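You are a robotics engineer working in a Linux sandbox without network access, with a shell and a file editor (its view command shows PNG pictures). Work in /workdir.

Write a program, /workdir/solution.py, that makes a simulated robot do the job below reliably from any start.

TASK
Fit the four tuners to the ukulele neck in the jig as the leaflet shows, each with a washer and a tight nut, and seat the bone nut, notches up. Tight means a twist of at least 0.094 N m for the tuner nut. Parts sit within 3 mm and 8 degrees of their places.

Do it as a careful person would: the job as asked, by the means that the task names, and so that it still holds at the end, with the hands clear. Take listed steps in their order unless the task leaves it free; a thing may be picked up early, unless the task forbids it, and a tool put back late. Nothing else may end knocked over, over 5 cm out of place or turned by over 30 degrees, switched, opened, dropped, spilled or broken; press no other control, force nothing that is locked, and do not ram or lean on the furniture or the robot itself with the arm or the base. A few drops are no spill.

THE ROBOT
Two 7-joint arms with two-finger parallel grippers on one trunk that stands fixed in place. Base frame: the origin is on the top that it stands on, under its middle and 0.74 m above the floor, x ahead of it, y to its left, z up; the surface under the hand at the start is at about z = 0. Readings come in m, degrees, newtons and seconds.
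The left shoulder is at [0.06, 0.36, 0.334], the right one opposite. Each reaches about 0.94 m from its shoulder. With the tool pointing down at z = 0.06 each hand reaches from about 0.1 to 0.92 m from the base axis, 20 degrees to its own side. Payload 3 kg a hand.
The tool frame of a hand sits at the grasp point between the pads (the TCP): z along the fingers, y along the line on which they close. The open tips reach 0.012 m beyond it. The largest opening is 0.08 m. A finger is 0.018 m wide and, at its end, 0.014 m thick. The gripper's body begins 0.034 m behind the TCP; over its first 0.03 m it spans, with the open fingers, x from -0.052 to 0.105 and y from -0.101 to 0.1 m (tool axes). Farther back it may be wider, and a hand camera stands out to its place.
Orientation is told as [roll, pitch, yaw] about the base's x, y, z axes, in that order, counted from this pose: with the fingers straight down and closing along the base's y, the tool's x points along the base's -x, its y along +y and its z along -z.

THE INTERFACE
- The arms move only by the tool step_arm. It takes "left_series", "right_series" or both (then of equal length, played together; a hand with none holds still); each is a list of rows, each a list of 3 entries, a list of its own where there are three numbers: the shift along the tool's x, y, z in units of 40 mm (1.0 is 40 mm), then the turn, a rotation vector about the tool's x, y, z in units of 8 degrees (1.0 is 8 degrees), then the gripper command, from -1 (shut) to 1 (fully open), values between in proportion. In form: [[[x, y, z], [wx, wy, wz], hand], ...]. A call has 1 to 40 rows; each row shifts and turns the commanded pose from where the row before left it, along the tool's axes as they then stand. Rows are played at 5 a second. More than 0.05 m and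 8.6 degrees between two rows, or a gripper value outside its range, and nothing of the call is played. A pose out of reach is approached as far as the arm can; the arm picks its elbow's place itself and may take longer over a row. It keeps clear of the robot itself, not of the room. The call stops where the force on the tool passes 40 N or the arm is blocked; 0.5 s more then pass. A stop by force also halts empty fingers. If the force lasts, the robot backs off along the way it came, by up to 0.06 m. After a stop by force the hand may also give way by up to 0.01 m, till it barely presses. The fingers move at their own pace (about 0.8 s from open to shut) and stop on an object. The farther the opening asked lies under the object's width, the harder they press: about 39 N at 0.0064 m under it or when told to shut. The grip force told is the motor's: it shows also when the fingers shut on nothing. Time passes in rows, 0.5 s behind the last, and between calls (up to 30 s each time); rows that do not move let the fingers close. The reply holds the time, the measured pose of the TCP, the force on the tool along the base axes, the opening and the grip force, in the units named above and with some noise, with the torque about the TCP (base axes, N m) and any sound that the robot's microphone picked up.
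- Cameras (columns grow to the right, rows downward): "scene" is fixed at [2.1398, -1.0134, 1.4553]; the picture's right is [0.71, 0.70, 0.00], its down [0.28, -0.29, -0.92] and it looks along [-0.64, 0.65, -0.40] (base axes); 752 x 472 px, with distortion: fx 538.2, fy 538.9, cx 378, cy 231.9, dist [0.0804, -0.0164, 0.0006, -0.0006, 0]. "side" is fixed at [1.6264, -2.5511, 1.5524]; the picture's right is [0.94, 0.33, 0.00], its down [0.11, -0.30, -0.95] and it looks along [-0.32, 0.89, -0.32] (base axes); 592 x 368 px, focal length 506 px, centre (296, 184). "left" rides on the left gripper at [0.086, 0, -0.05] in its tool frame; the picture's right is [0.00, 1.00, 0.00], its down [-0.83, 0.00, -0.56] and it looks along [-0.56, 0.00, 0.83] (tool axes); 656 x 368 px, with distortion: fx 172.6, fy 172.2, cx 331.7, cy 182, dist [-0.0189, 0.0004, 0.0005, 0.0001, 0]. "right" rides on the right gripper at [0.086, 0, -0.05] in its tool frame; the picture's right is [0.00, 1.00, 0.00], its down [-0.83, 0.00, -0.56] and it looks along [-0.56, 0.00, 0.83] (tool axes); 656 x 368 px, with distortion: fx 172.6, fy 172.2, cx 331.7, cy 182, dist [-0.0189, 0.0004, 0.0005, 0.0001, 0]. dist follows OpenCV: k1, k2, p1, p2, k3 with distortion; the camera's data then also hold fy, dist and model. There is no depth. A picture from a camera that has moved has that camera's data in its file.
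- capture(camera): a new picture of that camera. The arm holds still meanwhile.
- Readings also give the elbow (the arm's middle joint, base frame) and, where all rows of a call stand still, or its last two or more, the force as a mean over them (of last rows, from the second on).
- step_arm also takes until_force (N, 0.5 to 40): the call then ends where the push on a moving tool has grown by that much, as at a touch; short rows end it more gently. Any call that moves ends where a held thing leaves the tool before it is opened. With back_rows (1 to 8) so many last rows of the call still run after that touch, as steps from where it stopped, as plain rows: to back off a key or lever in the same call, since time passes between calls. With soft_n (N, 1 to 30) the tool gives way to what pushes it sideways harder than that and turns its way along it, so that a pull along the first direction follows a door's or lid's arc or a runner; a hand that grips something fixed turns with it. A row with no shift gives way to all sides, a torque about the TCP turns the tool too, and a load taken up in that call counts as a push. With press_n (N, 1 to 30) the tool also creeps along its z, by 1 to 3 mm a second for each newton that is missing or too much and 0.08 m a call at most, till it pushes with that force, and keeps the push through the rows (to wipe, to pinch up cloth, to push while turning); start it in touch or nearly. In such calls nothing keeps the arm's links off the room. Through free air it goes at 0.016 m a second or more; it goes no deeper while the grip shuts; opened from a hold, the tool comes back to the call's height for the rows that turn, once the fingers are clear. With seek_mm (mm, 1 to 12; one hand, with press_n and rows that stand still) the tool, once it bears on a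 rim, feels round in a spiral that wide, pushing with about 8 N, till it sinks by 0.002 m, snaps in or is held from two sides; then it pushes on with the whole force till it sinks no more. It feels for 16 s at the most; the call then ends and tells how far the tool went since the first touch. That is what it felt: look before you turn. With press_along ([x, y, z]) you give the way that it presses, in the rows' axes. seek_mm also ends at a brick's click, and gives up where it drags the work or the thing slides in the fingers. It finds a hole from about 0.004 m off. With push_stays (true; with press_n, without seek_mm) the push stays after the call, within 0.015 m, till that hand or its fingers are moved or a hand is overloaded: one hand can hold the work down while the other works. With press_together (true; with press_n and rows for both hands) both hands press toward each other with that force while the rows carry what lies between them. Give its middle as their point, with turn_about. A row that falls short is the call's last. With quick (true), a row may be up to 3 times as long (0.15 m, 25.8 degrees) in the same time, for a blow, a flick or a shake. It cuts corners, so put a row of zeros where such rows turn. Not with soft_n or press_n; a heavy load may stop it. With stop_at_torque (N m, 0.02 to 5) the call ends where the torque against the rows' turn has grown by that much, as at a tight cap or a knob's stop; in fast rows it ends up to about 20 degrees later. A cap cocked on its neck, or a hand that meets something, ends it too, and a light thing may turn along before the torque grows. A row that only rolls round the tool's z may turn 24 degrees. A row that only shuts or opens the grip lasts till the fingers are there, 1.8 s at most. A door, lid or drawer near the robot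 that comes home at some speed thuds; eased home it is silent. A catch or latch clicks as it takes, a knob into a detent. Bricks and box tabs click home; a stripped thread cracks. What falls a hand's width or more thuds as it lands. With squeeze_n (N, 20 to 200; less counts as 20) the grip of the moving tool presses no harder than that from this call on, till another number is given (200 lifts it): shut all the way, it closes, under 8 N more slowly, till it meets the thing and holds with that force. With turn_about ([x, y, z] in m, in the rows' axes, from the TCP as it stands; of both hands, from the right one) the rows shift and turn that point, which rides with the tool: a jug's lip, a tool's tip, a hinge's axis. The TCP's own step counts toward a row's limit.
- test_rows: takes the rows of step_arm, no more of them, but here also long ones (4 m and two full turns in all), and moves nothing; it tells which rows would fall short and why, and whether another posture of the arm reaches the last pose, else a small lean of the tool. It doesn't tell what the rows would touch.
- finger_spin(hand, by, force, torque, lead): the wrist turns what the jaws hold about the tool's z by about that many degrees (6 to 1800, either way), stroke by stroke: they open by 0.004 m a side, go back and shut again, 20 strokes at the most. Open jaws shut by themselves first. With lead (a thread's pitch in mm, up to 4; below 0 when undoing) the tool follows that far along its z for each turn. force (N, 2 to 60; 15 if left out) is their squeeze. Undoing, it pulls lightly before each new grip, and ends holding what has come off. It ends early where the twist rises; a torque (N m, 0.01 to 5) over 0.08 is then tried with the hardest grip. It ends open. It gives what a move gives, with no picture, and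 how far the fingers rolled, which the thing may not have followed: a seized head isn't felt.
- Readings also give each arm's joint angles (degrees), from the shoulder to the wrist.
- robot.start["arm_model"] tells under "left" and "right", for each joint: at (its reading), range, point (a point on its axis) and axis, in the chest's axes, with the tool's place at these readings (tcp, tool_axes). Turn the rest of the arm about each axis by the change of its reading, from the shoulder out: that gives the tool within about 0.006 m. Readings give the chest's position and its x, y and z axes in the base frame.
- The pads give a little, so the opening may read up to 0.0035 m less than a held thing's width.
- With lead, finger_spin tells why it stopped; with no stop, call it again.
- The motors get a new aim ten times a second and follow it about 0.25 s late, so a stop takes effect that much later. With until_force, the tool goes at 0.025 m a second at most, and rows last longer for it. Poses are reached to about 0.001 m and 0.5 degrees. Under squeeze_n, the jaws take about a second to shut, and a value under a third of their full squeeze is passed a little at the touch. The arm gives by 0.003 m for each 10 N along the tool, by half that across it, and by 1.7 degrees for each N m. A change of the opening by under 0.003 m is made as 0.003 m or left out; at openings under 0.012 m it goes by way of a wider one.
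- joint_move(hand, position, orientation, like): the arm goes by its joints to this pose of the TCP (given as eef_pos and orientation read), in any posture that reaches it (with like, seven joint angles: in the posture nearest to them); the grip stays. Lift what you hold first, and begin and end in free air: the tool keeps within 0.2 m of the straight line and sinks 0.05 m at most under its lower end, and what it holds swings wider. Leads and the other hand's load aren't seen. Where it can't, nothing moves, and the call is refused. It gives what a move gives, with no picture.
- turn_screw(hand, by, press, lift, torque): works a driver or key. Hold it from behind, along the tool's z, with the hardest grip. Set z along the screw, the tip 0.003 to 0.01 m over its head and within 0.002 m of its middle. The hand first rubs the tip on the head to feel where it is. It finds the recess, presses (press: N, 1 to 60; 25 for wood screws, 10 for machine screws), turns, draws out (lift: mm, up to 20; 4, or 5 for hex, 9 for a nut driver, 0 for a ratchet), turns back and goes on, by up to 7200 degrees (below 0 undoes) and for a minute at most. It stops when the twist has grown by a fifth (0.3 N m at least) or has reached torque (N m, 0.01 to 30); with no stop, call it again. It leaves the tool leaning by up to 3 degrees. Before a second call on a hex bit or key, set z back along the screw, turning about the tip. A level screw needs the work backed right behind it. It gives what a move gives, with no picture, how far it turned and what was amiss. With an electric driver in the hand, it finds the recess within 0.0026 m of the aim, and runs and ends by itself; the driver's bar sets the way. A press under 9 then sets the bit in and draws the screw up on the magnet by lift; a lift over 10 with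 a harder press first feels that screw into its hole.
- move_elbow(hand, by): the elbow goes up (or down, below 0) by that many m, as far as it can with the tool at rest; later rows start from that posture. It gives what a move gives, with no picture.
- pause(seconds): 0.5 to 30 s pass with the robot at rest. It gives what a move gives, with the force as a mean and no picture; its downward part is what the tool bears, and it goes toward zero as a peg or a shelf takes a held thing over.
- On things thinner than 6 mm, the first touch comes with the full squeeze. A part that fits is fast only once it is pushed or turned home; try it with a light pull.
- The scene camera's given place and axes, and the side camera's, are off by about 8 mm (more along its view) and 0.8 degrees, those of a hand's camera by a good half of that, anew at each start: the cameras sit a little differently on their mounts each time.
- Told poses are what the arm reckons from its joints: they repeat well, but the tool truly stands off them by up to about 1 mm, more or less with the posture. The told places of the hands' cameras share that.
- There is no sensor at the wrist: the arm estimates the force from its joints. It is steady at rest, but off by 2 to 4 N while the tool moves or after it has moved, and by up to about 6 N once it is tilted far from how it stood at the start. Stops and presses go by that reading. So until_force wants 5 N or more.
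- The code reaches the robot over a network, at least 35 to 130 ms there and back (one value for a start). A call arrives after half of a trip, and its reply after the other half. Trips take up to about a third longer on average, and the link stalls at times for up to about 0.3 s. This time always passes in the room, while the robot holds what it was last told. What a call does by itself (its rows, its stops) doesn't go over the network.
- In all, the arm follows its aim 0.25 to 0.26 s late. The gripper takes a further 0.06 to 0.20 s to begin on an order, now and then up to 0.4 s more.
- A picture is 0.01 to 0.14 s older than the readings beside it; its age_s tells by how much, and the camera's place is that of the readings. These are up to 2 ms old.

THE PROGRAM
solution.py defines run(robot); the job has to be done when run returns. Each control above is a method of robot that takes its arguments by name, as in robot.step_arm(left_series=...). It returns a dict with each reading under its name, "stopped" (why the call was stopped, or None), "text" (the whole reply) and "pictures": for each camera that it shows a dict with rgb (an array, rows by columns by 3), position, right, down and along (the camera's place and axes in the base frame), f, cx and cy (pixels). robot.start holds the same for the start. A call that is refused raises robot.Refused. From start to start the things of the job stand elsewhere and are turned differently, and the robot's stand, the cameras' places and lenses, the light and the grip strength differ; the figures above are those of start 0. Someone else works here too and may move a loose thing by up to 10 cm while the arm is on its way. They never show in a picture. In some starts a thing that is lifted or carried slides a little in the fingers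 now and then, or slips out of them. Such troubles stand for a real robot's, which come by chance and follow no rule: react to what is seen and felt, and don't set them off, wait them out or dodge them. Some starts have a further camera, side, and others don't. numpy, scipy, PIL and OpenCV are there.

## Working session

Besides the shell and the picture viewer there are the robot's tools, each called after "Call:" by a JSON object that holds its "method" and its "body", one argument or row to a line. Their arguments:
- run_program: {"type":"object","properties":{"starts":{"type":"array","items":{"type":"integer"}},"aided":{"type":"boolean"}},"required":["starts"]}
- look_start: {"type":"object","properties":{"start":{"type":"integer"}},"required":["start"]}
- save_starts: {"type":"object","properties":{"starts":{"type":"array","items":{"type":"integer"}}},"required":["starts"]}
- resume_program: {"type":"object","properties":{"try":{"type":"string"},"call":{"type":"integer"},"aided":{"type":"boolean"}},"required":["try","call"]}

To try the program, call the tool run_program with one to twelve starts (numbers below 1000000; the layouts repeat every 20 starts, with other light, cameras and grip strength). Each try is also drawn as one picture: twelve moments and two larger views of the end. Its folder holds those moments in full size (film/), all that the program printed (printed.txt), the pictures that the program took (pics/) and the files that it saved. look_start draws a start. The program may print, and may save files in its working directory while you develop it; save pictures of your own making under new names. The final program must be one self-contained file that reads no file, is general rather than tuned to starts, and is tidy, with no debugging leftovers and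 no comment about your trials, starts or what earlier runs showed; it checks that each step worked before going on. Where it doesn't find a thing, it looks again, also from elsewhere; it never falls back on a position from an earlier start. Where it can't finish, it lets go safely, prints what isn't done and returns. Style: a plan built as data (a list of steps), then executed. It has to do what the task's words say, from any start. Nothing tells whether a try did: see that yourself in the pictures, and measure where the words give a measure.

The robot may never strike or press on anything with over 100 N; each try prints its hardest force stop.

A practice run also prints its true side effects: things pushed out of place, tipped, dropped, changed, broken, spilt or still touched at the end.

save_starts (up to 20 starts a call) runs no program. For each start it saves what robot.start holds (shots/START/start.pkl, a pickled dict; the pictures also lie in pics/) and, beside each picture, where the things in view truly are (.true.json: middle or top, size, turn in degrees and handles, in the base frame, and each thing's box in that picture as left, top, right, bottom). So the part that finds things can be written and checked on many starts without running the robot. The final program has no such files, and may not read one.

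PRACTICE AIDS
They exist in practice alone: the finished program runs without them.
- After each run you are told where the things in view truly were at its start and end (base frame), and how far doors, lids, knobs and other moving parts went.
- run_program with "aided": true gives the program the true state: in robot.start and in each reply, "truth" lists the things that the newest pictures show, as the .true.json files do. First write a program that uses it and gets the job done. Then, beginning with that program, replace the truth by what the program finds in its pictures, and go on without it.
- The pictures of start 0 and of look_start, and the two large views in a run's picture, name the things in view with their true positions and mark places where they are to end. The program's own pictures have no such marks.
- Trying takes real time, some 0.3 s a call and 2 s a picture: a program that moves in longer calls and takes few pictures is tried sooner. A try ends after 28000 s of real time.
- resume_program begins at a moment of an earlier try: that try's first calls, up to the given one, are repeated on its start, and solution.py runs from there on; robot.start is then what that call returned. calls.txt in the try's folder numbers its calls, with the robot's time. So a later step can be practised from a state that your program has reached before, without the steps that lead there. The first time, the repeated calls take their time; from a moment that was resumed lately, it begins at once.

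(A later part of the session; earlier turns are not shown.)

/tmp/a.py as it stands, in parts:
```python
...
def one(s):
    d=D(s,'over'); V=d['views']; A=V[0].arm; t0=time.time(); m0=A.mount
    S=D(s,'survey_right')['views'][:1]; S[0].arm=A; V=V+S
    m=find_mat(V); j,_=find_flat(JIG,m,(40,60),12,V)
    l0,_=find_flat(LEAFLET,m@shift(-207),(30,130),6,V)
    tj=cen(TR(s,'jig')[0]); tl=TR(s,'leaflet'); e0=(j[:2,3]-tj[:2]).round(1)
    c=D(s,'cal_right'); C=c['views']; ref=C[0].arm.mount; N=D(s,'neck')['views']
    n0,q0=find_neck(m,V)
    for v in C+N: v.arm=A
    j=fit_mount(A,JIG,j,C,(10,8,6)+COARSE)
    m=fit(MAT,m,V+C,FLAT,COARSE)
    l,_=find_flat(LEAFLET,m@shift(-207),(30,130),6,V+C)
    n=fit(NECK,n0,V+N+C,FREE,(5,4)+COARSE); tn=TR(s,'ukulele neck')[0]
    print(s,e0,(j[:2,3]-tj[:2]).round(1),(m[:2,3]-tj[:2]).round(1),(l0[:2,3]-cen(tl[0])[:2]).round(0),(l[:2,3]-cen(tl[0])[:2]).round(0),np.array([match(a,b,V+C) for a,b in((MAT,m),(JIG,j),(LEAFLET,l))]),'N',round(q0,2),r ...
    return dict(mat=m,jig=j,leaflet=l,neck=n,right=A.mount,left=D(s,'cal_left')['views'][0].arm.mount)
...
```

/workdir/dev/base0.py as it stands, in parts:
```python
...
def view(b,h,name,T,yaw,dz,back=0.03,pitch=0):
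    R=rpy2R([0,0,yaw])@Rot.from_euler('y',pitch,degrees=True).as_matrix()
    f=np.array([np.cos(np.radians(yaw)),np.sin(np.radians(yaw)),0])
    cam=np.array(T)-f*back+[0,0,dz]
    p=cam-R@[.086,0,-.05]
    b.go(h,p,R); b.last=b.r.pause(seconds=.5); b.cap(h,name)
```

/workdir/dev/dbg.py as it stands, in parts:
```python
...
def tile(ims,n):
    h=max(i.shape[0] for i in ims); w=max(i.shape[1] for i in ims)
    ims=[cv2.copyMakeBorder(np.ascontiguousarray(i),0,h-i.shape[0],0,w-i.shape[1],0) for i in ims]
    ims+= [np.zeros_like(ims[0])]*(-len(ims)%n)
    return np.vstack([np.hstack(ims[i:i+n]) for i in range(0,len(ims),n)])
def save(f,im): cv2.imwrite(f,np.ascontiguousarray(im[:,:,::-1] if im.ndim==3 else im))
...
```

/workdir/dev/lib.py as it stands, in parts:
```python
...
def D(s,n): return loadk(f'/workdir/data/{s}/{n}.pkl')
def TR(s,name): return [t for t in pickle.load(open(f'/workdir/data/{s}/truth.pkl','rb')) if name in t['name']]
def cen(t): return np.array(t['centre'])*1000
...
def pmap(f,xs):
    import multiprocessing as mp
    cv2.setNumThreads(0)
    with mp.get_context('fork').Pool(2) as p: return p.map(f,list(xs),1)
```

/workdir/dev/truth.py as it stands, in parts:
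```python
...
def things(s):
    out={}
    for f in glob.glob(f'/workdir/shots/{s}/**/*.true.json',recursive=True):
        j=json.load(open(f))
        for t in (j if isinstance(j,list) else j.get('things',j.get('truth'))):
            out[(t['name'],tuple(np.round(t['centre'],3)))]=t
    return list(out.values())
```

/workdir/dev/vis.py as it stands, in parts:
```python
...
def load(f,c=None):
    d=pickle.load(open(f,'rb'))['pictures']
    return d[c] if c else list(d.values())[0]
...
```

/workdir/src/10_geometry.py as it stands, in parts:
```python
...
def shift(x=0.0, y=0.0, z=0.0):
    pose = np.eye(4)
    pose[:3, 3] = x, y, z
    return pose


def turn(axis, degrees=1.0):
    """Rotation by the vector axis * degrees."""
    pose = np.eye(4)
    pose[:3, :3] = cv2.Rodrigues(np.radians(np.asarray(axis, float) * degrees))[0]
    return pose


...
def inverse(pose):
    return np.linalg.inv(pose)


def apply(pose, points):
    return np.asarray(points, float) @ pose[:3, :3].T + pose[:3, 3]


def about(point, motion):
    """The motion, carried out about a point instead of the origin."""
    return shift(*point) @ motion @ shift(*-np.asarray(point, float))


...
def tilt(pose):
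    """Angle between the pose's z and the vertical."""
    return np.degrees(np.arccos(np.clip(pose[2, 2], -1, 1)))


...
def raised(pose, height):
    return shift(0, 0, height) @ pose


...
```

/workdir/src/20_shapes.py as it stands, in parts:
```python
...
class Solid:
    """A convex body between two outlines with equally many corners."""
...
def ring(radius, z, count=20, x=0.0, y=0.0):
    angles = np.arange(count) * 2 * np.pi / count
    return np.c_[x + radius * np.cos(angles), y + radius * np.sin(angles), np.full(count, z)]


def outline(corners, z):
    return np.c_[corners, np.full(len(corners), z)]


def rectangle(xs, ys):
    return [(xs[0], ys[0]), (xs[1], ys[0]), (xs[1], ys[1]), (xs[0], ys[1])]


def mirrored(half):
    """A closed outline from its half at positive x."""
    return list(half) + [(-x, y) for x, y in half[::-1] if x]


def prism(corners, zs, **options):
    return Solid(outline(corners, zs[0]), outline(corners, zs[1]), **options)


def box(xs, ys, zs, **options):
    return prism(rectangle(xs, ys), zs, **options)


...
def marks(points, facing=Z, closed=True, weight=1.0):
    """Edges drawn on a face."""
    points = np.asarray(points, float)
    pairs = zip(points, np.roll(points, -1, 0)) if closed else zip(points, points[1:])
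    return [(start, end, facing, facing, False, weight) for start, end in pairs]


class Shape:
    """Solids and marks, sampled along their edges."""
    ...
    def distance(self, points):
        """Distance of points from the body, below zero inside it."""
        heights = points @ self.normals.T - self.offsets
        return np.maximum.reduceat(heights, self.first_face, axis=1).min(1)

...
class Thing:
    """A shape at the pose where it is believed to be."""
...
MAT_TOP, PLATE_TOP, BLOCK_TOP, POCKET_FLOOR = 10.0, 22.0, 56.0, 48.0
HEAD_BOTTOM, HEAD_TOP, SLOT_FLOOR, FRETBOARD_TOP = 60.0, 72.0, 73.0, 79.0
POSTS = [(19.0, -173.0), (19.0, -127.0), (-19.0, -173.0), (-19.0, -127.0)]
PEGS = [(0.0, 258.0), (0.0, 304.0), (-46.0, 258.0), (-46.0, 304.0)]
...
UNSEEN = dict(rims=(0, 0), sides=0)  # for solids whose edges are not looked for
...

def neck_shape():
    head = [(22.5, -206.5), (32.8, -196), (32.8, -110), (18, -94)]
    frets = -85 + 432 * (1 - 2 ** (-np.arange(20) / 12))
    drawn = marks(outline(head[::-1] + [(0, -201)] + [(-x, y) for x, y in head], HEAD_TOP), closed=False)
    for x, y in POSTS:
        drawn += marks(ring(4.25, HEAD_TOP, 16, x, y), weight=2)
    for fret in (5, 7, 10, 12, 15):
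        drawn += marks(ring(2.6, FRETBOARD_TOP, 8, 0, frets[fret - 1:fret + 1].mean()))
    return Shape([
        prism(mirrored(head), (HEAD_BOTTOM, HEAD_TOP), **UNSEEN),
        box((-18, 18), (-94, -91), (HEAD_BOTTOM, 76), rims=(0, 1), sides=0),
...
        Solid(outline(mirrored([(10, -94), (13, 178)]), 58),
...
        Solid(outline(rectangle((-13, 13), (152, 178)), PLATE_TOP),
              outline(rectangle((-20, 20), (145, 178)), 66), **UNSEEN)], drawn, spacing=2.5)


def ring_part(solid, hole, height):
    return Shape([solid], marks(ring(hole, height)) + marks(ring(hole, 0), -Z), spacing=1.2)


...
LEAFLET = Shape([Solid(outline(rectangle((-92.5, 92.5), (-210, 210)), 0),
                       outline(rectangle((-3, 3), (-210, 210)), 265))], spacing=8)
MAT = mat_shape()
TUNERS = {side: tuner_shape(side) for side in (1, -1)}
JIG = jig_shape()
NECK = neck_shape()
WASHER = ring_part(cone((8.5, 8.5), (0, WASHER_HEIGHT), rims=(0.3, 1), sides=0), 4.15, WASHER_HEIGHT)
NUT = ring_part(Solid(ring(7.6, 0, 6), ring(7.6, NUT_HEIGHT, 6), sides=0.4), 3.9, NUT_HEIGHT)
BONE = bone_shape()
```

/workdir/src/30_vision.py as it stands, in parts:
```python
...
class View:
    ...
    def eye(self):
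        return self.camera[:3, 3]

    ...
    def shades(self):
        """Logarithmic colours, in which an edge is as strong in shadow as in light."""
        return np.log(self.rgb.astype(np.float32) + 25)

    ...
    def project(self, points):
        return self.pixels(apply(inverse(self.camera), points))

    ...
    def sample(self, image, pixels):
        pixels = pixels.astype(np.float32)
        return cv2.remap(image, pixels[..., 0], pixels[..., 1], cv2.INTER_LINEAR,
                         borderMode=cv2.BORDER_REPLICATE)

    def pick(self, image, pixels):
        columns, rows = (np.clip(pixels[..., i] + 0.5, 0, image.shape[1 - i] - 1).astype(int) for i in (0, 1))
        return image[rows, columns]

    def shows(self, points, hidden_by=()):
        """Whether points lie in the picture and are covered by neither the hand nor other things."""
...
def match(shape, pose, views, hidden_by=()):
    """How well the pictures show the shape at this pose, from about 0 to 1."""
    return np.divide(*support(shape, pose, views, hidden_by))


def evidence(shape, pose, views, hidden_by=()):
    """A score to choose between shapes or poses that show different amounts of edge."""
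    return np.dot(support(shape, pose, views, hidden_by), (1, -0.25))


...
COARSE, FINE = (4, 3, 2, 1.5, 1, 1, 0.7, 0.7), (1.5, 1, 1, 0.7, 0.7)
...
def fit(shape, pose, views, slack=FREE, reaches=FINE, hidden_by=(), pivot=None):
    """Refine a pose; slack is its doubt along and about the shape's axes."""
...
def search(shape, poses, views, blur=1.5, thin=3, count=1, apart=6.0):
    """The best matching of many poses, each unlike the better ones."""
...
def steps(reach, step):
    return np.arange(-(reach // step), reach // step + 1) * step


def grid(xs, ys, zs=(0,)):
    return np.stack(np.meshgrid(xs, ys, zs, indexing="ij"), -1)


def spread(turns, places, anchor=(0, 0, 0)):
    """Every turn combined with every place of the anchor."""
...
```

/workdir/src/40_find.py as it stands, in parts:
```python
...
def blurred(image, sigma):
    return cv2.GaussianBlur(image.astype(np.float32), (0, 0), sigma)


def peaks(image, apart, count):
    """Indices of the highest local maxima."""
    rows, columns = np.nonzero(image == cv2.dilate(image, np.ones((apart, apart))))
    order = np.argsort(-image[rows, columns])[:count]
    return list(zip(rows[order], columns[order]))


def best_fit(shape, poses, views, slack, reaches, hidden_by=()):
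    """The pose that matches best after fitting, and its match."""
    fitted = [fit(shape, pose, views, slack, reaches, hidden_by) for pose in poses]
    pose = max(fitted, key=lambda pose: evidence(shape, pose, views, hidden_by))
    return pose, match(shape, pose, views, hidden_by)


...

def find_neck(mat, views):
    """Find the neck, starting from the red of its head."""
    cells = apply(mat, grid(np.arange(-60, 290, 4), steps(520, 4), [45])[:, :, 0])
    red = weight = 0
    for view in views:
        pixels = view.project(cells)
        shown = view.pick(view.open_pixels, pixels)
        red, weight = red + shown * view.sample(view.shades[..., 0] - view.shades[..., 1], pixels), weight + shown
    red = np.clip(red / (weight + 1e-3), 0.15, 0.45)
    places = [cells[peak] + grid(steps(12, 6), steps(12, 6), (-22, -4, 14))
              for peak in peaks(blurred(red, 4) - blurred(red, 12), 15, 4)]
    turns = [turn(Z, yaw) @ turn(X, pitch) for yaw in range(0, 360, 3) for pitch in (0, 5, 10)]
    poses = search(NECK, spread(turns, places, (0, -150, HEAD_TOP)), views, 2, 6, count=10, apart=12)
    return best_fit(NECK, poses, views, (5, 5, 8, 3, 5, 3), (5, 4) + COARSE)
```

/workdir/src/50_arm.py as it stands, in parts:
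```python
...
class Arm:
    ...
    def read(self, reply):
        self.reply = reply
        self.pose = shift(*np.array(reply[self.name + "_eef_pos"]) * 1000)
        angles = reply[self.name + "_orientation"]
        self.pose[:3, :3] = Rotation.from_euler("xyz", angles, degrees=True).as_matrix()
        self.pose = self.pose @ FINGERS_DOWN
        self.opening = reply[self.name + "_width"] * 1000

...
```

View /workdir/v/a.png

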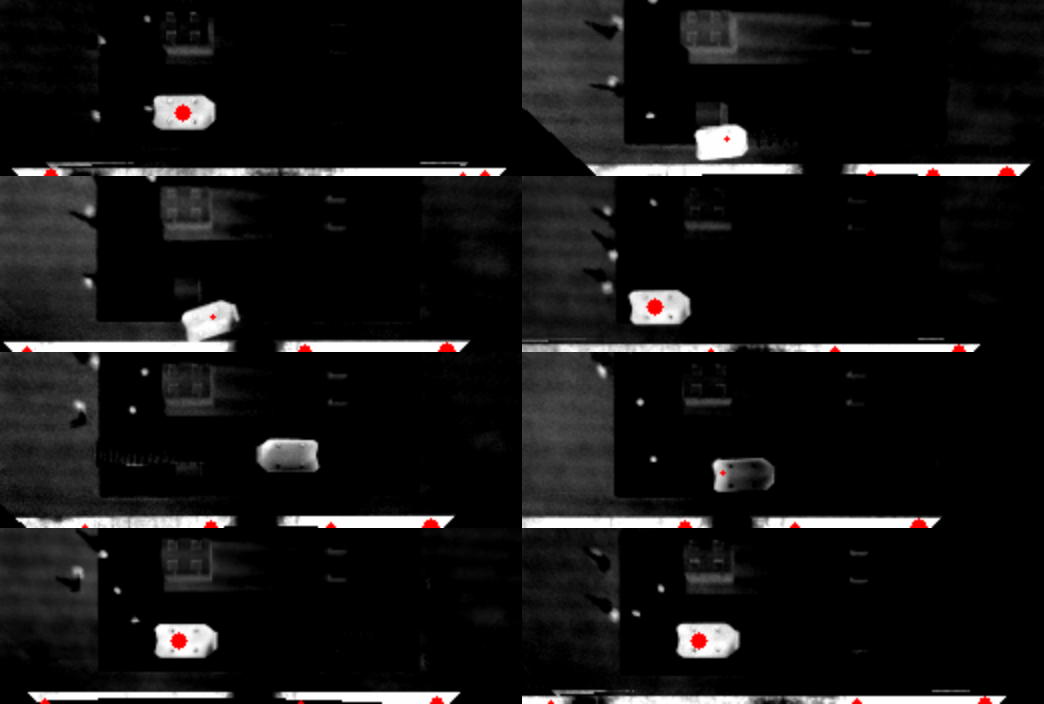

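```bash
cd /workdir && python3 - <<'E'
s=open('src/20_shapes.py').read()
i=s.index("def neck_shape"); j=s.index("def ring_part")
s=s[:i]+'''def neck_shapes():
    """The head by itself, and the whole neck."""
    half = [(22.5, -206.5), (32.8, -196), (32.8, -110), (18, -94)]
    head = prism(mirrored(half), (HEAD_BOTTOM, HEAD_TOP), **UNSEEN)
    drawn = marks(outline(half[::-1] + [(0, -201)] + [(-x, y) for x, y in half], HEAD_TOP), closed=False)
    for x, y in POSTS:
        drawn += marks(ring(4.25, HEAD_TOP, 16, x, y), weight=2)
    frets = -85 + 432 * (1 - 2 ** (-np.arange(16) / 12))
    dots = [edge for fret in (5, 7, 10, 12, 15)
            for edge in marks(ring(2.6, FRETBOARD_TOP, 8, 0, frets[fret - 1:fret + 1].mean()))]
    return Shape([head], drawn, spacing=2.5), Shape([
        head, box((-18, 18), (-94, -91), (HEAD_BOTTOM, 76), rims=(0, 1), sides=0),
        prism(mirrored([(17.8, -85), (23.5, 210.5)]), (73, FRETBOARD_TOP), rims=(0, 0.6), sides=0),
        Solid(outline(mirrored([(10, -94), (13, 178)]), 58),
              outline(mirrored([(17.8, -94), (22.8, 178)]), 73), **UNSEEN),
        Solid(outline(rectangle((-13, 13), (152, 178)), PLATE_TOP),
              outline(rectangle((-20, 20), (145, 178)), 66), **UNSEEN)], drawn + dots, spacing=2.5)


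'''+s[j:]
s=s.replace("NECK = neck_shape()","HEAD, NECK = neck_shapes()")
open('src/20_shapes.py','w').write(s)
s=open('src/40_find.py').read()
i=s.index("def find_neck")
s=s[:i]+'''def find_neck(mat, views):
    """Find the neck, starting from the red of its head."""
    cells = apply(mat, grid(np.arange(-60, 250, 5), steps(520, 5), [40]).reshape(-1, 3))
    red = np.max([view.pick(blurred(view.shades[..., 0] - view.shades[..., 1], 4) * view.open_pixels,
                            view.project(cells)) for view in views], 0)
    places = cells[np.argsort(-red)[:400], None] + np.outer((-20, 0, 20), Z)
    heads = spread([turn(Z, yaw) for yaw in range(0, 360, 9)], places, HEAD.centre + 6 * Z)
    swings = [about(HEAD.centre, turn(Z, yaw) @ turn(X, pitch)) for yaw in steps(10, 1) for pitch in range(-6, 13, 3)]
    poses = [search(NECK, fit(HEAD, head, views, (5, 5, 10, 3, 3, 5), (5, 4, 3, 2)) @ np.array(swings), views)[0]
             for head in search(HEAD, heads, views, 2, 3, count=6, apart=15)]
    return best_fit(NECK, poses, views, (3, 3, 5, 3, 5, 3), COARSE)


'''
open('src/40_find.py','w').write(s)
s=open('/tmp/a.py').read()
s=s.replace("print(s,e0,(j[:2,3]-tj[:2]).round(1),(m[:2,3]-tj[:2]).round(1),(l0[:2,3]-cen(tl[0])[:2]).round(0),(l[:2,3]-cen(tl[0])[:2]).round(0),np.array([match(a,b,V+C) for a,b in((MAT,m),(JIG,j),(LEAFLET,l))]),","print(s,")
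open('/tmp/a.py','w').write(s)
E
export OMP_NUM_THREADS=1 OPENBLAS_NUM_THREADS=1; python3 /tmp/a.py | sed 's/  */ /g'
```

```text
1 N 0.66 0.67 [0.1 0.5 1. ] -0.2 [9.6 0.3] 10 10
0 N 0.67 0.71 [ 0.2 -0.7 0.6] -0.1 [ 0. -0.3] 0 10
2 N 0.67 0.7 [-0.3 -0.4 0.6] 0.0 [ 0.1 -0.9] 0 10
3 N 0.71 0.74 [-0.1 0.2 0.9] -0.0 [ 0.1 -0.6] 0 10
4 N 0.72 0.75 [-0.8 -0.4 0.6] 0.5 [0.1 0.1] 0 9
5 N 0.65 0.7 [-0.2 -0.4 0.2] 0.4 [ 6.2 -0.6] 6 9
6 N 0.64 0.73 [-0.1 0.1 0.4] -0.1 [ 0. -0.1] 0 10
7 N 0.6 0.65 [ 0.7 -1.6 0.1] -0.6 [ 6.2 -1.2] 6 10
8 N 0.66 0.72 [ 0.8 -0.2 0.6] -0.1 [ 0.1 -0.8] 0 11
9 N 0.73 0.76 [-0.1 -0.4 0.1] -0.1 [-0. -0.] 0 11
10 N 0.66 0.69 [0.2 0.4 1.1] 0.0 [ 0.2 -1.1] 0 10
11 N 0.66 0.71 [ 0.3 -0.4 0.9] -0.1 [ 0. -0.6] 0 11
12 N 0.65 0.7 [ 0.3 -0.7 -0.3] -0.4 [1.2 5. ] 6 11
13 N 0.68 0.72 [-0.2 0.5 1.2] -0.0 [ 0.1 -0.6] 0 11
14 N 0.65 0.73 [ 0.6 -0.7 0.4] -0.1 [ 0.1 -0.6] 0 11
15 N 0.62 0.66 [ 0.1 -0. 1. ] -0.0 [ 0.1 -0.8] 0 11
16 N 0.61 0.69 [ 0.7 -0.3 -0.8] 0.3 [1. 4.9] 5 11
17 N 0.72 0.71 [ 0.3 -0.2 0.3] -0.1 [ 0. -0.4] 0 11
18 N 0.67 0.72 [ 0.5 -0.2 0.8] -0.1 [ 0. -0.2] 0 10
19 N 0.71 0.72 [ 0. -0.2 0.6] -0.0 [-0. -0.5] 0 11
```

```bash
cd /workdir && cat >> dev/lib.py <<'E'
def BIG(s):
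    b=pickle.load(open('/workdir/data/big.pkl','rb'))[s]
    return b,[Thing(JIG,b['jig']),Thing(NECK,b['neck']),Thing(LEAFLET,b['leaflet']),Thing(MAT,b['mat'])]
E
cat > /tmp/b.py <<'E'
exec(open('/workdir/dev/lib.py').read())
ims=[]
for s in (7,12,17,10):
    b,T=BIG(s); mat=b['mat']
    V=D(s,'survey_left')['views']
    loc=grid(np.arange(-170,270,1.5),np.arange(200,480,1.5),[0])[:,:,0]
    on=(np.abs(loc[...,0]-70)<160)&(np.abs(loc[...,1])<360); loc[...,2]=np.where(on,14,4)
    cells=apply(mat,loc); tot=wt=0; rgb=0; L=[]
    t0=time.time()
    for v in V:
        shown=v.shows(cells[::4,::4].reshape(-1,3),T[:3]).reshape(cells[::4,::4].shape[:2]).astype(np.uint8)
        shown=cv2.erode(cv2.resize(shown,cells.shape[1::-1],interpolation=cv2.INTER_NEAREST),np.ones((5,5)))
        px=v.project(cells); im=v.sample(v.rgb,px); bg=cv2.medianBlur(im,21)
        d=np.log((im+25.)/(bg+25.)); lum=d.mean(2,keepdims=True); c=np.sqrt(((d-lum)**2).sum(2)*9+lum[...,0]**2)
        w=shown/np.linalg.norm(cells-v.eye,axis=2)**3*1e7
        tot=tot+w*np.minimum(c,.6); wt=wt+w; rgb=rgb+w[...,None]*im
    print(time.time()-t0)
    m=tot/(wt+.1); ims+=[cv2.resize((rgb/(wt[...,None]+1e-6)).astype(np.uint8),None,fx=1.6,fy=1.6),cv2.resize(np.dstack([np.clip(m*500,0,255).astype(np.uint8)]*3),None,fx=1.6,fy=1.6)]
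save('v/a.png',tile(ims,4))
E
python3 /tmp/b.py
```

```text
0.07421016693115234
0.062253713607788086
0.06483650207519531
0.06460809707641602
```

View /workdir/v/a.png

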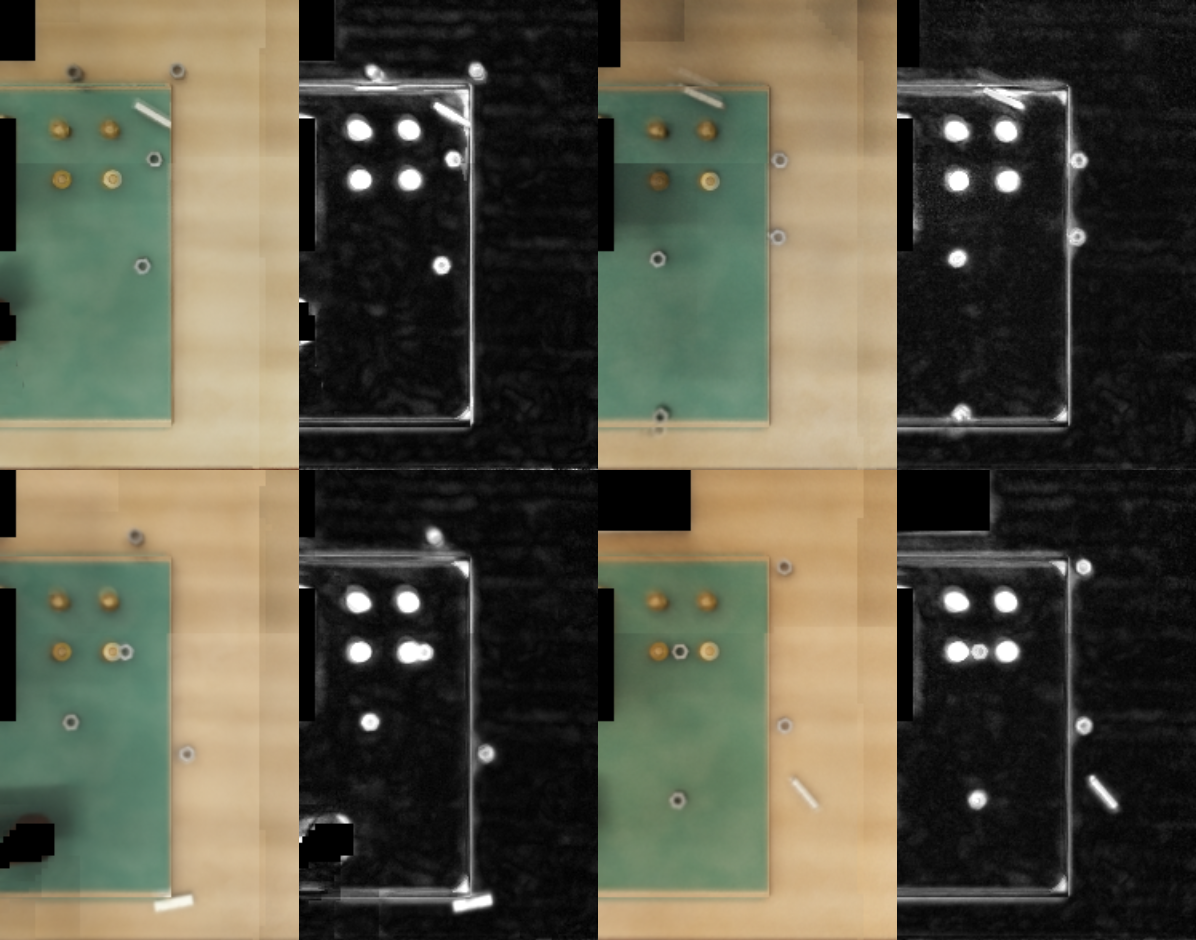

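```bash
cd /workdir && cat > /tmp/b.py <<'E'
exec(open('/workdir/dev/lib.py').read())
ims=[]
for s in (7,12,11,8,4,2):
  for nm,sg in (('left',1),('right',-1)):
    b,T=BIG(s); mat=b['mat']
    V=D(s,'survey_'+nm)['views']
    loc=grid(np.arange(-170,270,1.5),np.arange(200,480,1.5)*sg,[0])[:,:,0]
    on=(np.abs(loc[...,0]-70)<160)&(np.abs(loc[...,1])<360); loc[...,2]=np.where(on,15,5)
    cells=apply(mat,loc); tot=wt=0
    for v in V:
        shown=v.shows(cells[::4,::4].reshape(-1,3),T[:3]).reshape(cells[::4,::4].shape[:2]).astype(np.uint8)
        shown=cv2.erode(cv2.resize(shown,cells.shape[1::-1],interpolation=cv2.INTER_NEAREST),np.ones((5,5)))
        im=np.log(v.sample(v.rgb,v.project(cells))+8.); c=im@np.array([-.4,1.4,-1]); 
        c8=np.clip(c*100+100,0,255).astype(np.uint8); c=c-(cv2.medianBlur(c8,25)-100.)/100
        w=shown/np.linalg.norm(cells-v.eye,axis=2)**3*1e7
        tot=tot+w*c; wt=wt+w
    m=tot/(wt+.1); ims+=[cv2.resize(np.clip(np.dstack([m*500,np.abs(m)*300,-m*1200]),0,255).astype(np.uint8),None,fx=1.25,fy=1.25)]
save('v/a.png',tile(ims,6))
E
python3 /tmp/b.py
```

```text
(no output)
```

View /workdir/v/a.png

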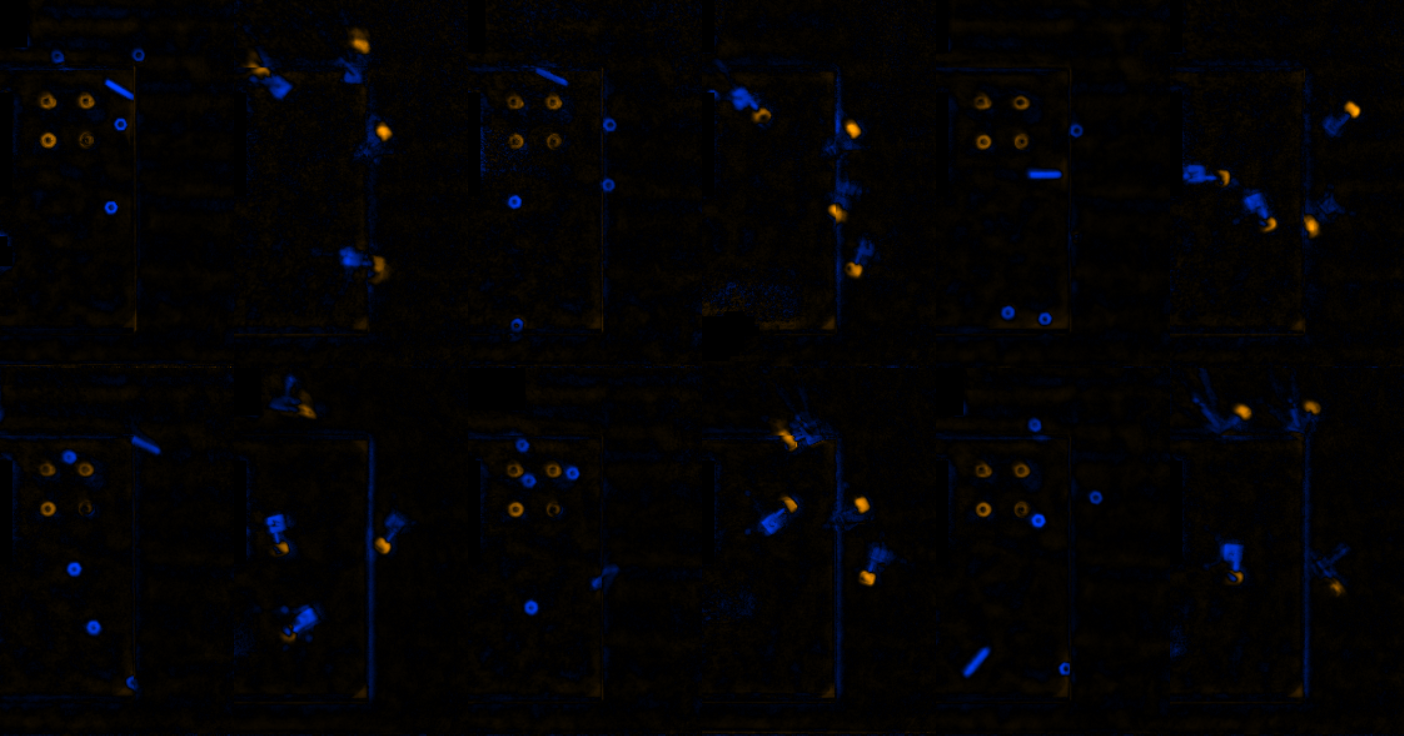

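```bash
cd /workdir && cat >> src/40_find.py <<'E'
class Ground:
    """The height of the table and of the level tops of some things."""

    def __init__(self, things):
        self.heights = np.zeros((1600, 1000), np.float32)
        tops = [apply(thing.pose, solid.corners) for thing in things for solid in thing.shape.solids
                if np.ptp(solid.corners[:, :2], axis=0).min() > 20]
        for top in sorted(tops, key=lambda top: top[:, 2].max()):
            corners = np.round(top[:, :2] + (0, 800)).astype(np.int32)
            cv2.fillConvexPoly(self.heights, cv2.convexHull(corners), float(top[:, 2].max()))

    def under(self, points):
        return self.heights[np.clip(points[..., 1] + 800.5, 0, 1599).astype(int),
                            np.clip(points[..., 0] + 0.5, 0, 999).astype(int)]

    def settle(self, shape, poses):
        """The poses, raised or lowered till the shape touches the ground."""
        points = shape.skeleton[::len(shape.skeleton) // 60 + 1]
        points = np.vstack([points, shape.corners[::len(shape.corners) // 60 + 1]]).astype(np.float32)
        points = points @ poses[:, :3, :3].transpose(0, 2, 1).astype(np.float32) + poses[:, None, :3, 3]
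        poses = poses.copy()
        poses[:, 2, 3] += (self.under(points) - points[..., 2]).max(1)
        return poses


def paleness(colours):
    """Grey and white stand out from the green mat, the wood and any mix of the two."""
    value = np.log(colours + 8.0) @ (0.4, -1.4, 1)
    return value + 1.5 - cv2.medianBlur(np.clip(value * 100 + 150, 0, 255).astype(np.uint8), 25) / 100


def warmth(colours):
    """Orange and brass are warmer than the wood."""
    value = np.log(colours + 8.0) @ (1, 0, -1)
    around = cv2.medianBlur(np.clip(value * 100 + 50, 0, 255).astype(np.uint8), 31) / 100 - 0.5
    return np.clip(value - np.maximum(around, np.percentile(around, 70)), 0, 0.7) / 4


@dataclass(frozen=True, eq=False)
class Kind:
    """A kind of loose part, and how it shows in pictures."""
    name: str
    count: int
    shapes: tuple
    cue: object  # colours to a map in which the part is a spot
    spot_size: float
    spot_heights: tuple
    anchor: tuple  # where the spot is in the first shape; in its mirror image, y is opposite
    period: float  # turning by this about z changes nothing
    step: float  # between the orientations that are tried

    @cached_property
    def flat_turns(self):
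        return [turn(Z, yaw) for yaw in np.arange(0, self.period, self.step / 2)]

    @cached_property
    def any_turns(self):
        most = 180 if self.period == 360 else 90
        return [turn(Z, yaw) @ turn(Y, lean) @ turn(Z, spin)
                for lean in np.arange(self.step, most + 1, self.step)
                for yaw in np.linspace(0, 360, 1 + int(360 * np.sin(np.radians(lean)) / self.step), False)
                for spin in np.arange(0, self.period, self.step)]


TUNER_KIND = Kind("tuner", 4, (TUNERS[1], TUNERS[-1]), warmth, 4, (7, 17, 28, 39), (30, 5, 6), 360, 12)
WASHER_KIND = Kind("washer", 4, (WASHER,), warmth, 5, (2, 9), (0, 0, 1), 1, 15)
NUT_KIND = Kind("nut", 4, (NUT,), paleness, 3.5, (5,), (0, 0, 3), 60, 20)
BONE_KIND = Kind("bone nut", 1, (BONE,), paleness, 7, (6,), (0, 0, 5), 180, 15)


def spots(kind, cells, views, ground, hidden_by):
    """Places over a 1.5 mm grid of cells whose colour suggests a kind of part, likeliest first."""
    layers = []
    for height in kind.spot_heights:
        points = np.dstack([cells[..., :2], ground.under(cells) + height])
        total, weight = 0, 0.1
        for view in views:
            shown = view.shows(points[::4, ::4].reshape(-1, 3), hidden_by).reshape(points[::4, ::4].shape[:2])
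            shown = cv2.erode(np.kron(shown, np.ones((4, 4)))[:points.shape[0], :points.shape[1]], np.ones((7, 7)))
            shown *= (200 / np.linalg.norm(points - view.eye, axis=2)) ** 3
            total, weight = total + shown * kind.cue(view.sample(view.rgb, view.project(points))), weight + shown
        layers.append((blurred(total / weight, kind.spot_size / 1.5), points))
    strength = np.max([layer for layer, _ in layers], 0)
    return [max(layers, key=lambda layer: layer[0][peak])[1][peak]
            for peak in peaks(strength, 9, 30) if strength[peak] > 0.012]


def laid_flat(shape, pose, views, ground, hidden_by):
    """The pose refitted with the shape's most nearly upright axis exactly so, on the ground."""
    up = np.abs(pose[2, :3]).argmax()
    axis = pose[:3, up] * np.sign(pose[2, up])
    pose = about(apply(pose, shape.centre), turn(np.cross(axis, Z), np.degrees(1))) @ pose
    floor = np.median(ground.under(apply(pose, shape.corners)))
    pose = raised(pose, floor - apply(pose, shape.corners)[:, 2].min())
    upright = np.eye(3)[up]
    return fit(shape, pose, views, np.r_[2 - 2 * upright, 5 * upright], FINE, hidden_by)


def identify(kind, spot, views, ground, hidden_by):
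    """The part of a kind that best explains a spot, with its match."""
    views = sorted((view for view in views if view.shows(spot[None], hidden_by)[0]),
                   key=lambda view: np.linalg.norm(view.eye - spot))[:4]
    options = []
    for turns, stride, blur, count in ((kind.flat_turns, 1.5, 1, 2), (kind.any_turns, 3, 1.7, 5)):
        for shape, side in zip(kind.shapes, (1, -1)):
            anchor = np.multiply(kind.anchor, (1, side, 1))
            reach = 6 if len(turns) < 1000 else 3 if len(turns) < 3000 else 0
            poses = ground.settle(shape, spread(turns, spot + grid(steps(reach, stride), steps(reach, stride)), anchor))
            poses = poses[np.abs(poses[:, 2] @ np.r_[anchor, 1] - spot[2]) < 14]
            if len(poses) and views:
                starts = search(shape, poses, views, blur, 3, count)
                options.append((shape, best_fit(shape, starts, views, (3, 3, 3, 8, 8, 8), COARSE[1:], hidden_by)[0]))
        if not options:
            continue
        shape, pose = max(options, key=lambda option: evidence(*option, views, hidden_by))
        flat = laid_flat(shape, pose, views, ground, hidden_by)
        free_match, flat_match = (match(shape, option, views, hidden_by) for option in (pose, flat))
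        if flat_match > max(free_match - 0.04, SURE):
            break
    if not options:
        return None, 0.0
    return Thing(shape, flat if flat_match > free_match - 0.04 else pose, kind), max(free_match, flat_match)


SURE = 0.45

E
cat > /tmp/c.py <<'E'
exec(open('/workdir/dev/lib.py').read())
import sys
NAMES={TUNER_KIND:'ukulele tuner',NUT_KIND:'tuner nut',BONE_KIND:'bone nut'}
def one(s):
    b,T=BIG(s); mat=b['mat']; G=Ground([T[0],T[3]]); txt=f'{s}:'; res=[]
    known=[Thing(WASHER,mat@shift(x,y,18)) for x,y in PEGS]; t0=time.time()
    for kind,nm,sg in ((TUNER_KIND,'right',-1),(BONE_KIND,'left',1),(NUT_KIND,'left',1)):
        V=D(s,'survey_'+nm)['views']; tr=TR(s,NAMES[kind])
        cells=apply(mat,grid(np.arange(-200,258,1.5),np.arange(150,560,1.5)*sg,[0])[:,:,0]); txt+=' '+kind.name[0].upper(); n=0
        for p in spots(kind,cells,V,G,T[:3]):
            if any(k.shape.distance(apply(inverse(k.pose),p[None]))[0]<4 for k in known) or n>=kind.count+1: continue
            th,q=identify(kind,p,V,G,T[:3]); n+=1
            if th is None: continue
            t=min(tr,key=lambda t:np.linalg.norm(cen(t)-th.centre)); e=np.linalg.norm(cen(t)-th.centre)
            txt+=f' {q:.2f}'+(f'/{e:.0f}' if e>1.5 else '')+(f'(t{tilt(th.pose):.0f}:{t["tilt"]})' if e<15 and abs(tilt(th.pose)-t['tilt'])>4 else '')
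            if q>.3 and e<15: known.append(th)
    print(txt,round(time.time()-t0),flush=True)
pmap(one,eval(sys.argv[1]))
E
export OMP_NUM_THREADS=1 OPENBLAS_NUM_THREADS=1; python3 /tmp/c.py "range(20)"
```

```text
1: T 0.49 0.50 0.59 0.58/2 0.10/21 B 0.15/103 0.16/50 N 0.72 0.65 0.54/37 0.66 0.70 8
0: T 0.59 0.58 0.58 0.54 0.54 B 0.63 0.26/89 N 0.69 0.67 0.61 0.65 0.38/104 9
3: T 0.46 0.61 0.59 0.58 0.16/115 B 0.16/160 0.13/173 N 0.64 0.59 0.51 0.50/135 0.39/155 10
2: T 0.38 0.40 0.42 0.57 0.11/20 B 0.15/173 0.51 N 0.72 0.52 0.48 0.69 0.28/196 11
4: T 0.53 0.50 0.50 0.63 0.12/19 B 0.14/96 0.18/134 N 0.61 0.59 0.45 0.47 0.29/86 9
5: T 0.48 0.34 0.49 0.54 0.21/5(t99:0) B 0.18/59 0.18/163 N 0.71 0.63 0.61 0.55 0.42/69 10
6: T 0.51 0.54 0.60 0.53 0.11/15(t41:0) B 0.59/4(t26:0) 0.18/99 N 0.54 0.64 0.68/2 0.61 0.33/98 8
7: T 0.46 0.42 0.53 0.35/2 0.10/17 B 0.61 0.18/148 N 0.73 0.72 0.43 0.64 0.27/138 12
8: T 0.49/2 0.40 0.59/2 0.16/28 0.51/2 B 0.15/161 0.13/222 N 0.62 0.61 0.44 0.33/87 0.32/101 11
9: T 0.51 0.47 0.57 0.13/153 0.18/120 B 0.48/2 0.18/170 N 0.69 0.65 0.57 0.67 0.31/195 9
10: T 0.39/2 0.57/2 0.57 0.59 0.18/112 B 0.17/119 0.14/176 N 0.58 0.64 0.61(t0:180) 0.62 0.47/61 10
11: T 0.49 0.52 0.60 0.60 0.16/17 B 0.61 0.19/175 N 0.56 0.64 0.65 0.27/134 0.37/165 9
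12: T 0.45 0.46 0.43 0.46 0.15/16 B 0.18/159 0.34/149 N 0.65 0.29/83 0.28/95 0.67 0.68 12
13: T 0.49 0.58 0.57 0.45/2 0.45/2 B 0.21/146 0.38/126 N 0.56 0.63 0.49 0.35 0.49/122 14
14: T 0.57 0.46 0.56/2 0.56 0.18/169 B 0.55 0.21/246 N 0.46 0.60(t7:0) 0.54(t0:180) 0.61 0.32/193 9
15: T 0.52 0.58 0.56 0.53 0.11/22 B 0.15/194 0.22/290 N 0.73 0.73 0.74 0.38/73 0.63 8
16: T 0.50 0.38/2 0.61/2 0.56 0.20/11(t52:0) B 0.14/117 0.12/179 N 0.63 0.60 0.46/55 0.42/81 0.48 10
17: T 0.44 0.42 0.56 0.57 0.28/122 B 0.21/237 0.15/193 N 0.59 0.60 0.43/138 0.49 0.40/140 11
18: T 0.53 0.51 0.55 0.60 0.15/15 B 0.19/84 0.26/110 N 0.64 0.36/64 0.65 0.42 0.56(t9:0) 8
19: T 0.52 0.62 0.59 0.56 0.13/129 B 0.20/211 0.12/66 N 0.73 0.55 0.54/43 0.67 0.68 8
```

```bash
cd /workdir && python3 - <<'E'
s=open('src/40_find.py').read()
s=s.replace("    return [max(layers, key=lambda layer: layer[0][peak])[1][peak]\n","    return [(max(layers, key=lambda layer: layer[0][peak])[1][peak], strength[peak])\n")
open('src/40_find.py','w').write(s)
E
cat > /tmp/d.py <<'E'
exec(open('/workdir/dev/lib.py').read())
NAMES={TUNER_KIND:'ukulele tuner',NUT_KIND:'tuner nut',BONE_KIND:'bone nut'}
def one(s):
    b,T=BIG(s); mat=b['mat']; G=Ground([T[0],T[3]]); txt=f'{s}:'
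    al=[(t['name'].split()[-1][0] if 'bone' not in t['name'] else 'b',cen(t)) for t in TR(s,'tuner')+TR(s,'bone')]
    for kind,nm,sg in ((TUNER_KIND,'right',-1),(BONE_KIND,'left',1),(NUT_KIND,'left',1)):
        V=D(s,'survey_'+nm)['views']
        cells=apply(mat,grid(np.arange(-200,258,1.5),np.arange(150,560,1.5)*sg,[0])[:,:,0]); txt+=' |'
        for p,q in spots(kind,cells,V,G,T[:3])[:7]:
            n,c=min(al,key=lambda a:np.linalg.norm((a[1]-p)[:2])); e=np.linalg.norm((c-p)[:2])
            txt+=f' {n if e<(25 if n=="t" else 18 if n=="b" else 8) else "-"}{q*100:.0f}'
    print(txt,flush=True)
pmap(one,range(20))
E
export OMP_NUM_THREADS=1 OPENBLAS_NUM_THREADS=1; python3 /tmp/d.py
```

```text
0: | t14 t10 t6 t5 t4 -4 -3 | b8 n8 n8 n4 -3 n3 -2 | b16 n15 n13 n9 n9 -6 -3
1: | t13 t12 t8 t7 -5 t3 t3 | n10 n9 b7 n5 n4 -2 -2 | n16 n15 b15 n11 n7 -4 -3
2: | t13 t12 t9 t6 -4 -4 -3 | n10 b10 n6 n5 n5 -4 -2 | n16 b15 b15 n11 n10 n9 -6
3: | t12 t11 t10 t7 -5 -4 -3 | n8 n8 b6 n5 -4 -4 n3 | n15 n13 n9 b9 -7 -6 n6
4: | t14 t12 t11 t10 -3 -3 -3 | n9 n8 n6 n6 b5 -2 -2 | n15 n13 n11 n11 b8 b6 -3
5: | t14 t12 t11 t6 t2 t2 -2 | n7 n7 n7 b5 n5 -3 -2 | n14 n13 n12 n9 b9 -6 -4
6: | t13 t11 t8 t6 -5 -4 -3 | b10 n8 n5 n5 n5 -4 -2 | b15 n14 n10 n9 n9 -7 -4
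7: | t14 t13 t10 t8 -3 t2 -2 | b8 n7 n6 n4 n4 -3 -3 | b15 n13 n11 n8 n7 -5 -5
8: | t11 t11 t8 -4 t4 t4 -4 | n9 n9 n7 b7 -4 n4 -3 | n16 n15 n13 b10 b10 n8 -7
9: | t12 t11 t6 -5 -5 t5 -4 | b9 n6 n5 -4 n4 n3 -3 | b14 b14 n12 n12 n8 n7 -6
10: | t11 t9 t8 t7 -3 -3 -3 | n9 n8 n6 b6 n6 -4 -2 | n17 n15 n10 n10 b10 -7 -4
11: | t13 t12 t9 t9 -6 -4 -4 | b9 n6 n5 n5 -3 -2 -2 | b15 n11 n11 n8 -6 -3 -2
12: | t15 t12 t10 t8 -3 -3 -2 | n8 n6 b6 n6 n4 -4 -3 | n14 b10 b10 n9 n9 n8 -6
13: | t14 t9 t8 t5 t5 -4 -3 | n7 n5 n5 b5 n5 -3 -2 | n12 n9 n9 n9 b8 b6 -5
14: | t11 t11 t7 t7 -4 -4 -4 | b9 n6 n4 n4 -4 n3 -2 | b14 n10 n8 n8 n7 -6 -4
15: | t12 t8 t8 t7 -4 -3 -3 | n8 n6 n6 b5 n5 -4 -4 | n13 n12 n11 b9 n8 -6 -6
16: | t12 t11 t8 t7 -3 -3 -2 | n10 n10 b9 n6 n6 -2 -2 | n18 n17 b15 b15 n12 n11 -4
17: | t12 t9 t8 t7 -3 -2 -2 | n9 n8 b7 n6 n5 -4 -2 | n16 n14 b10 n10 b10 n9 -7
18: | t12 t11 t6 t6 t4 -4 -4 | n9 n7 b6 n6 n5 -3 -2 | n15 b13 n13 n11 n11 -6 -4
19: | t12 t10 t9 t8 -4 -3 -3 | n9 n8 b8 n5 n4 -4 -2 | n16 n15 b15 n8 n8 -7 -3
```

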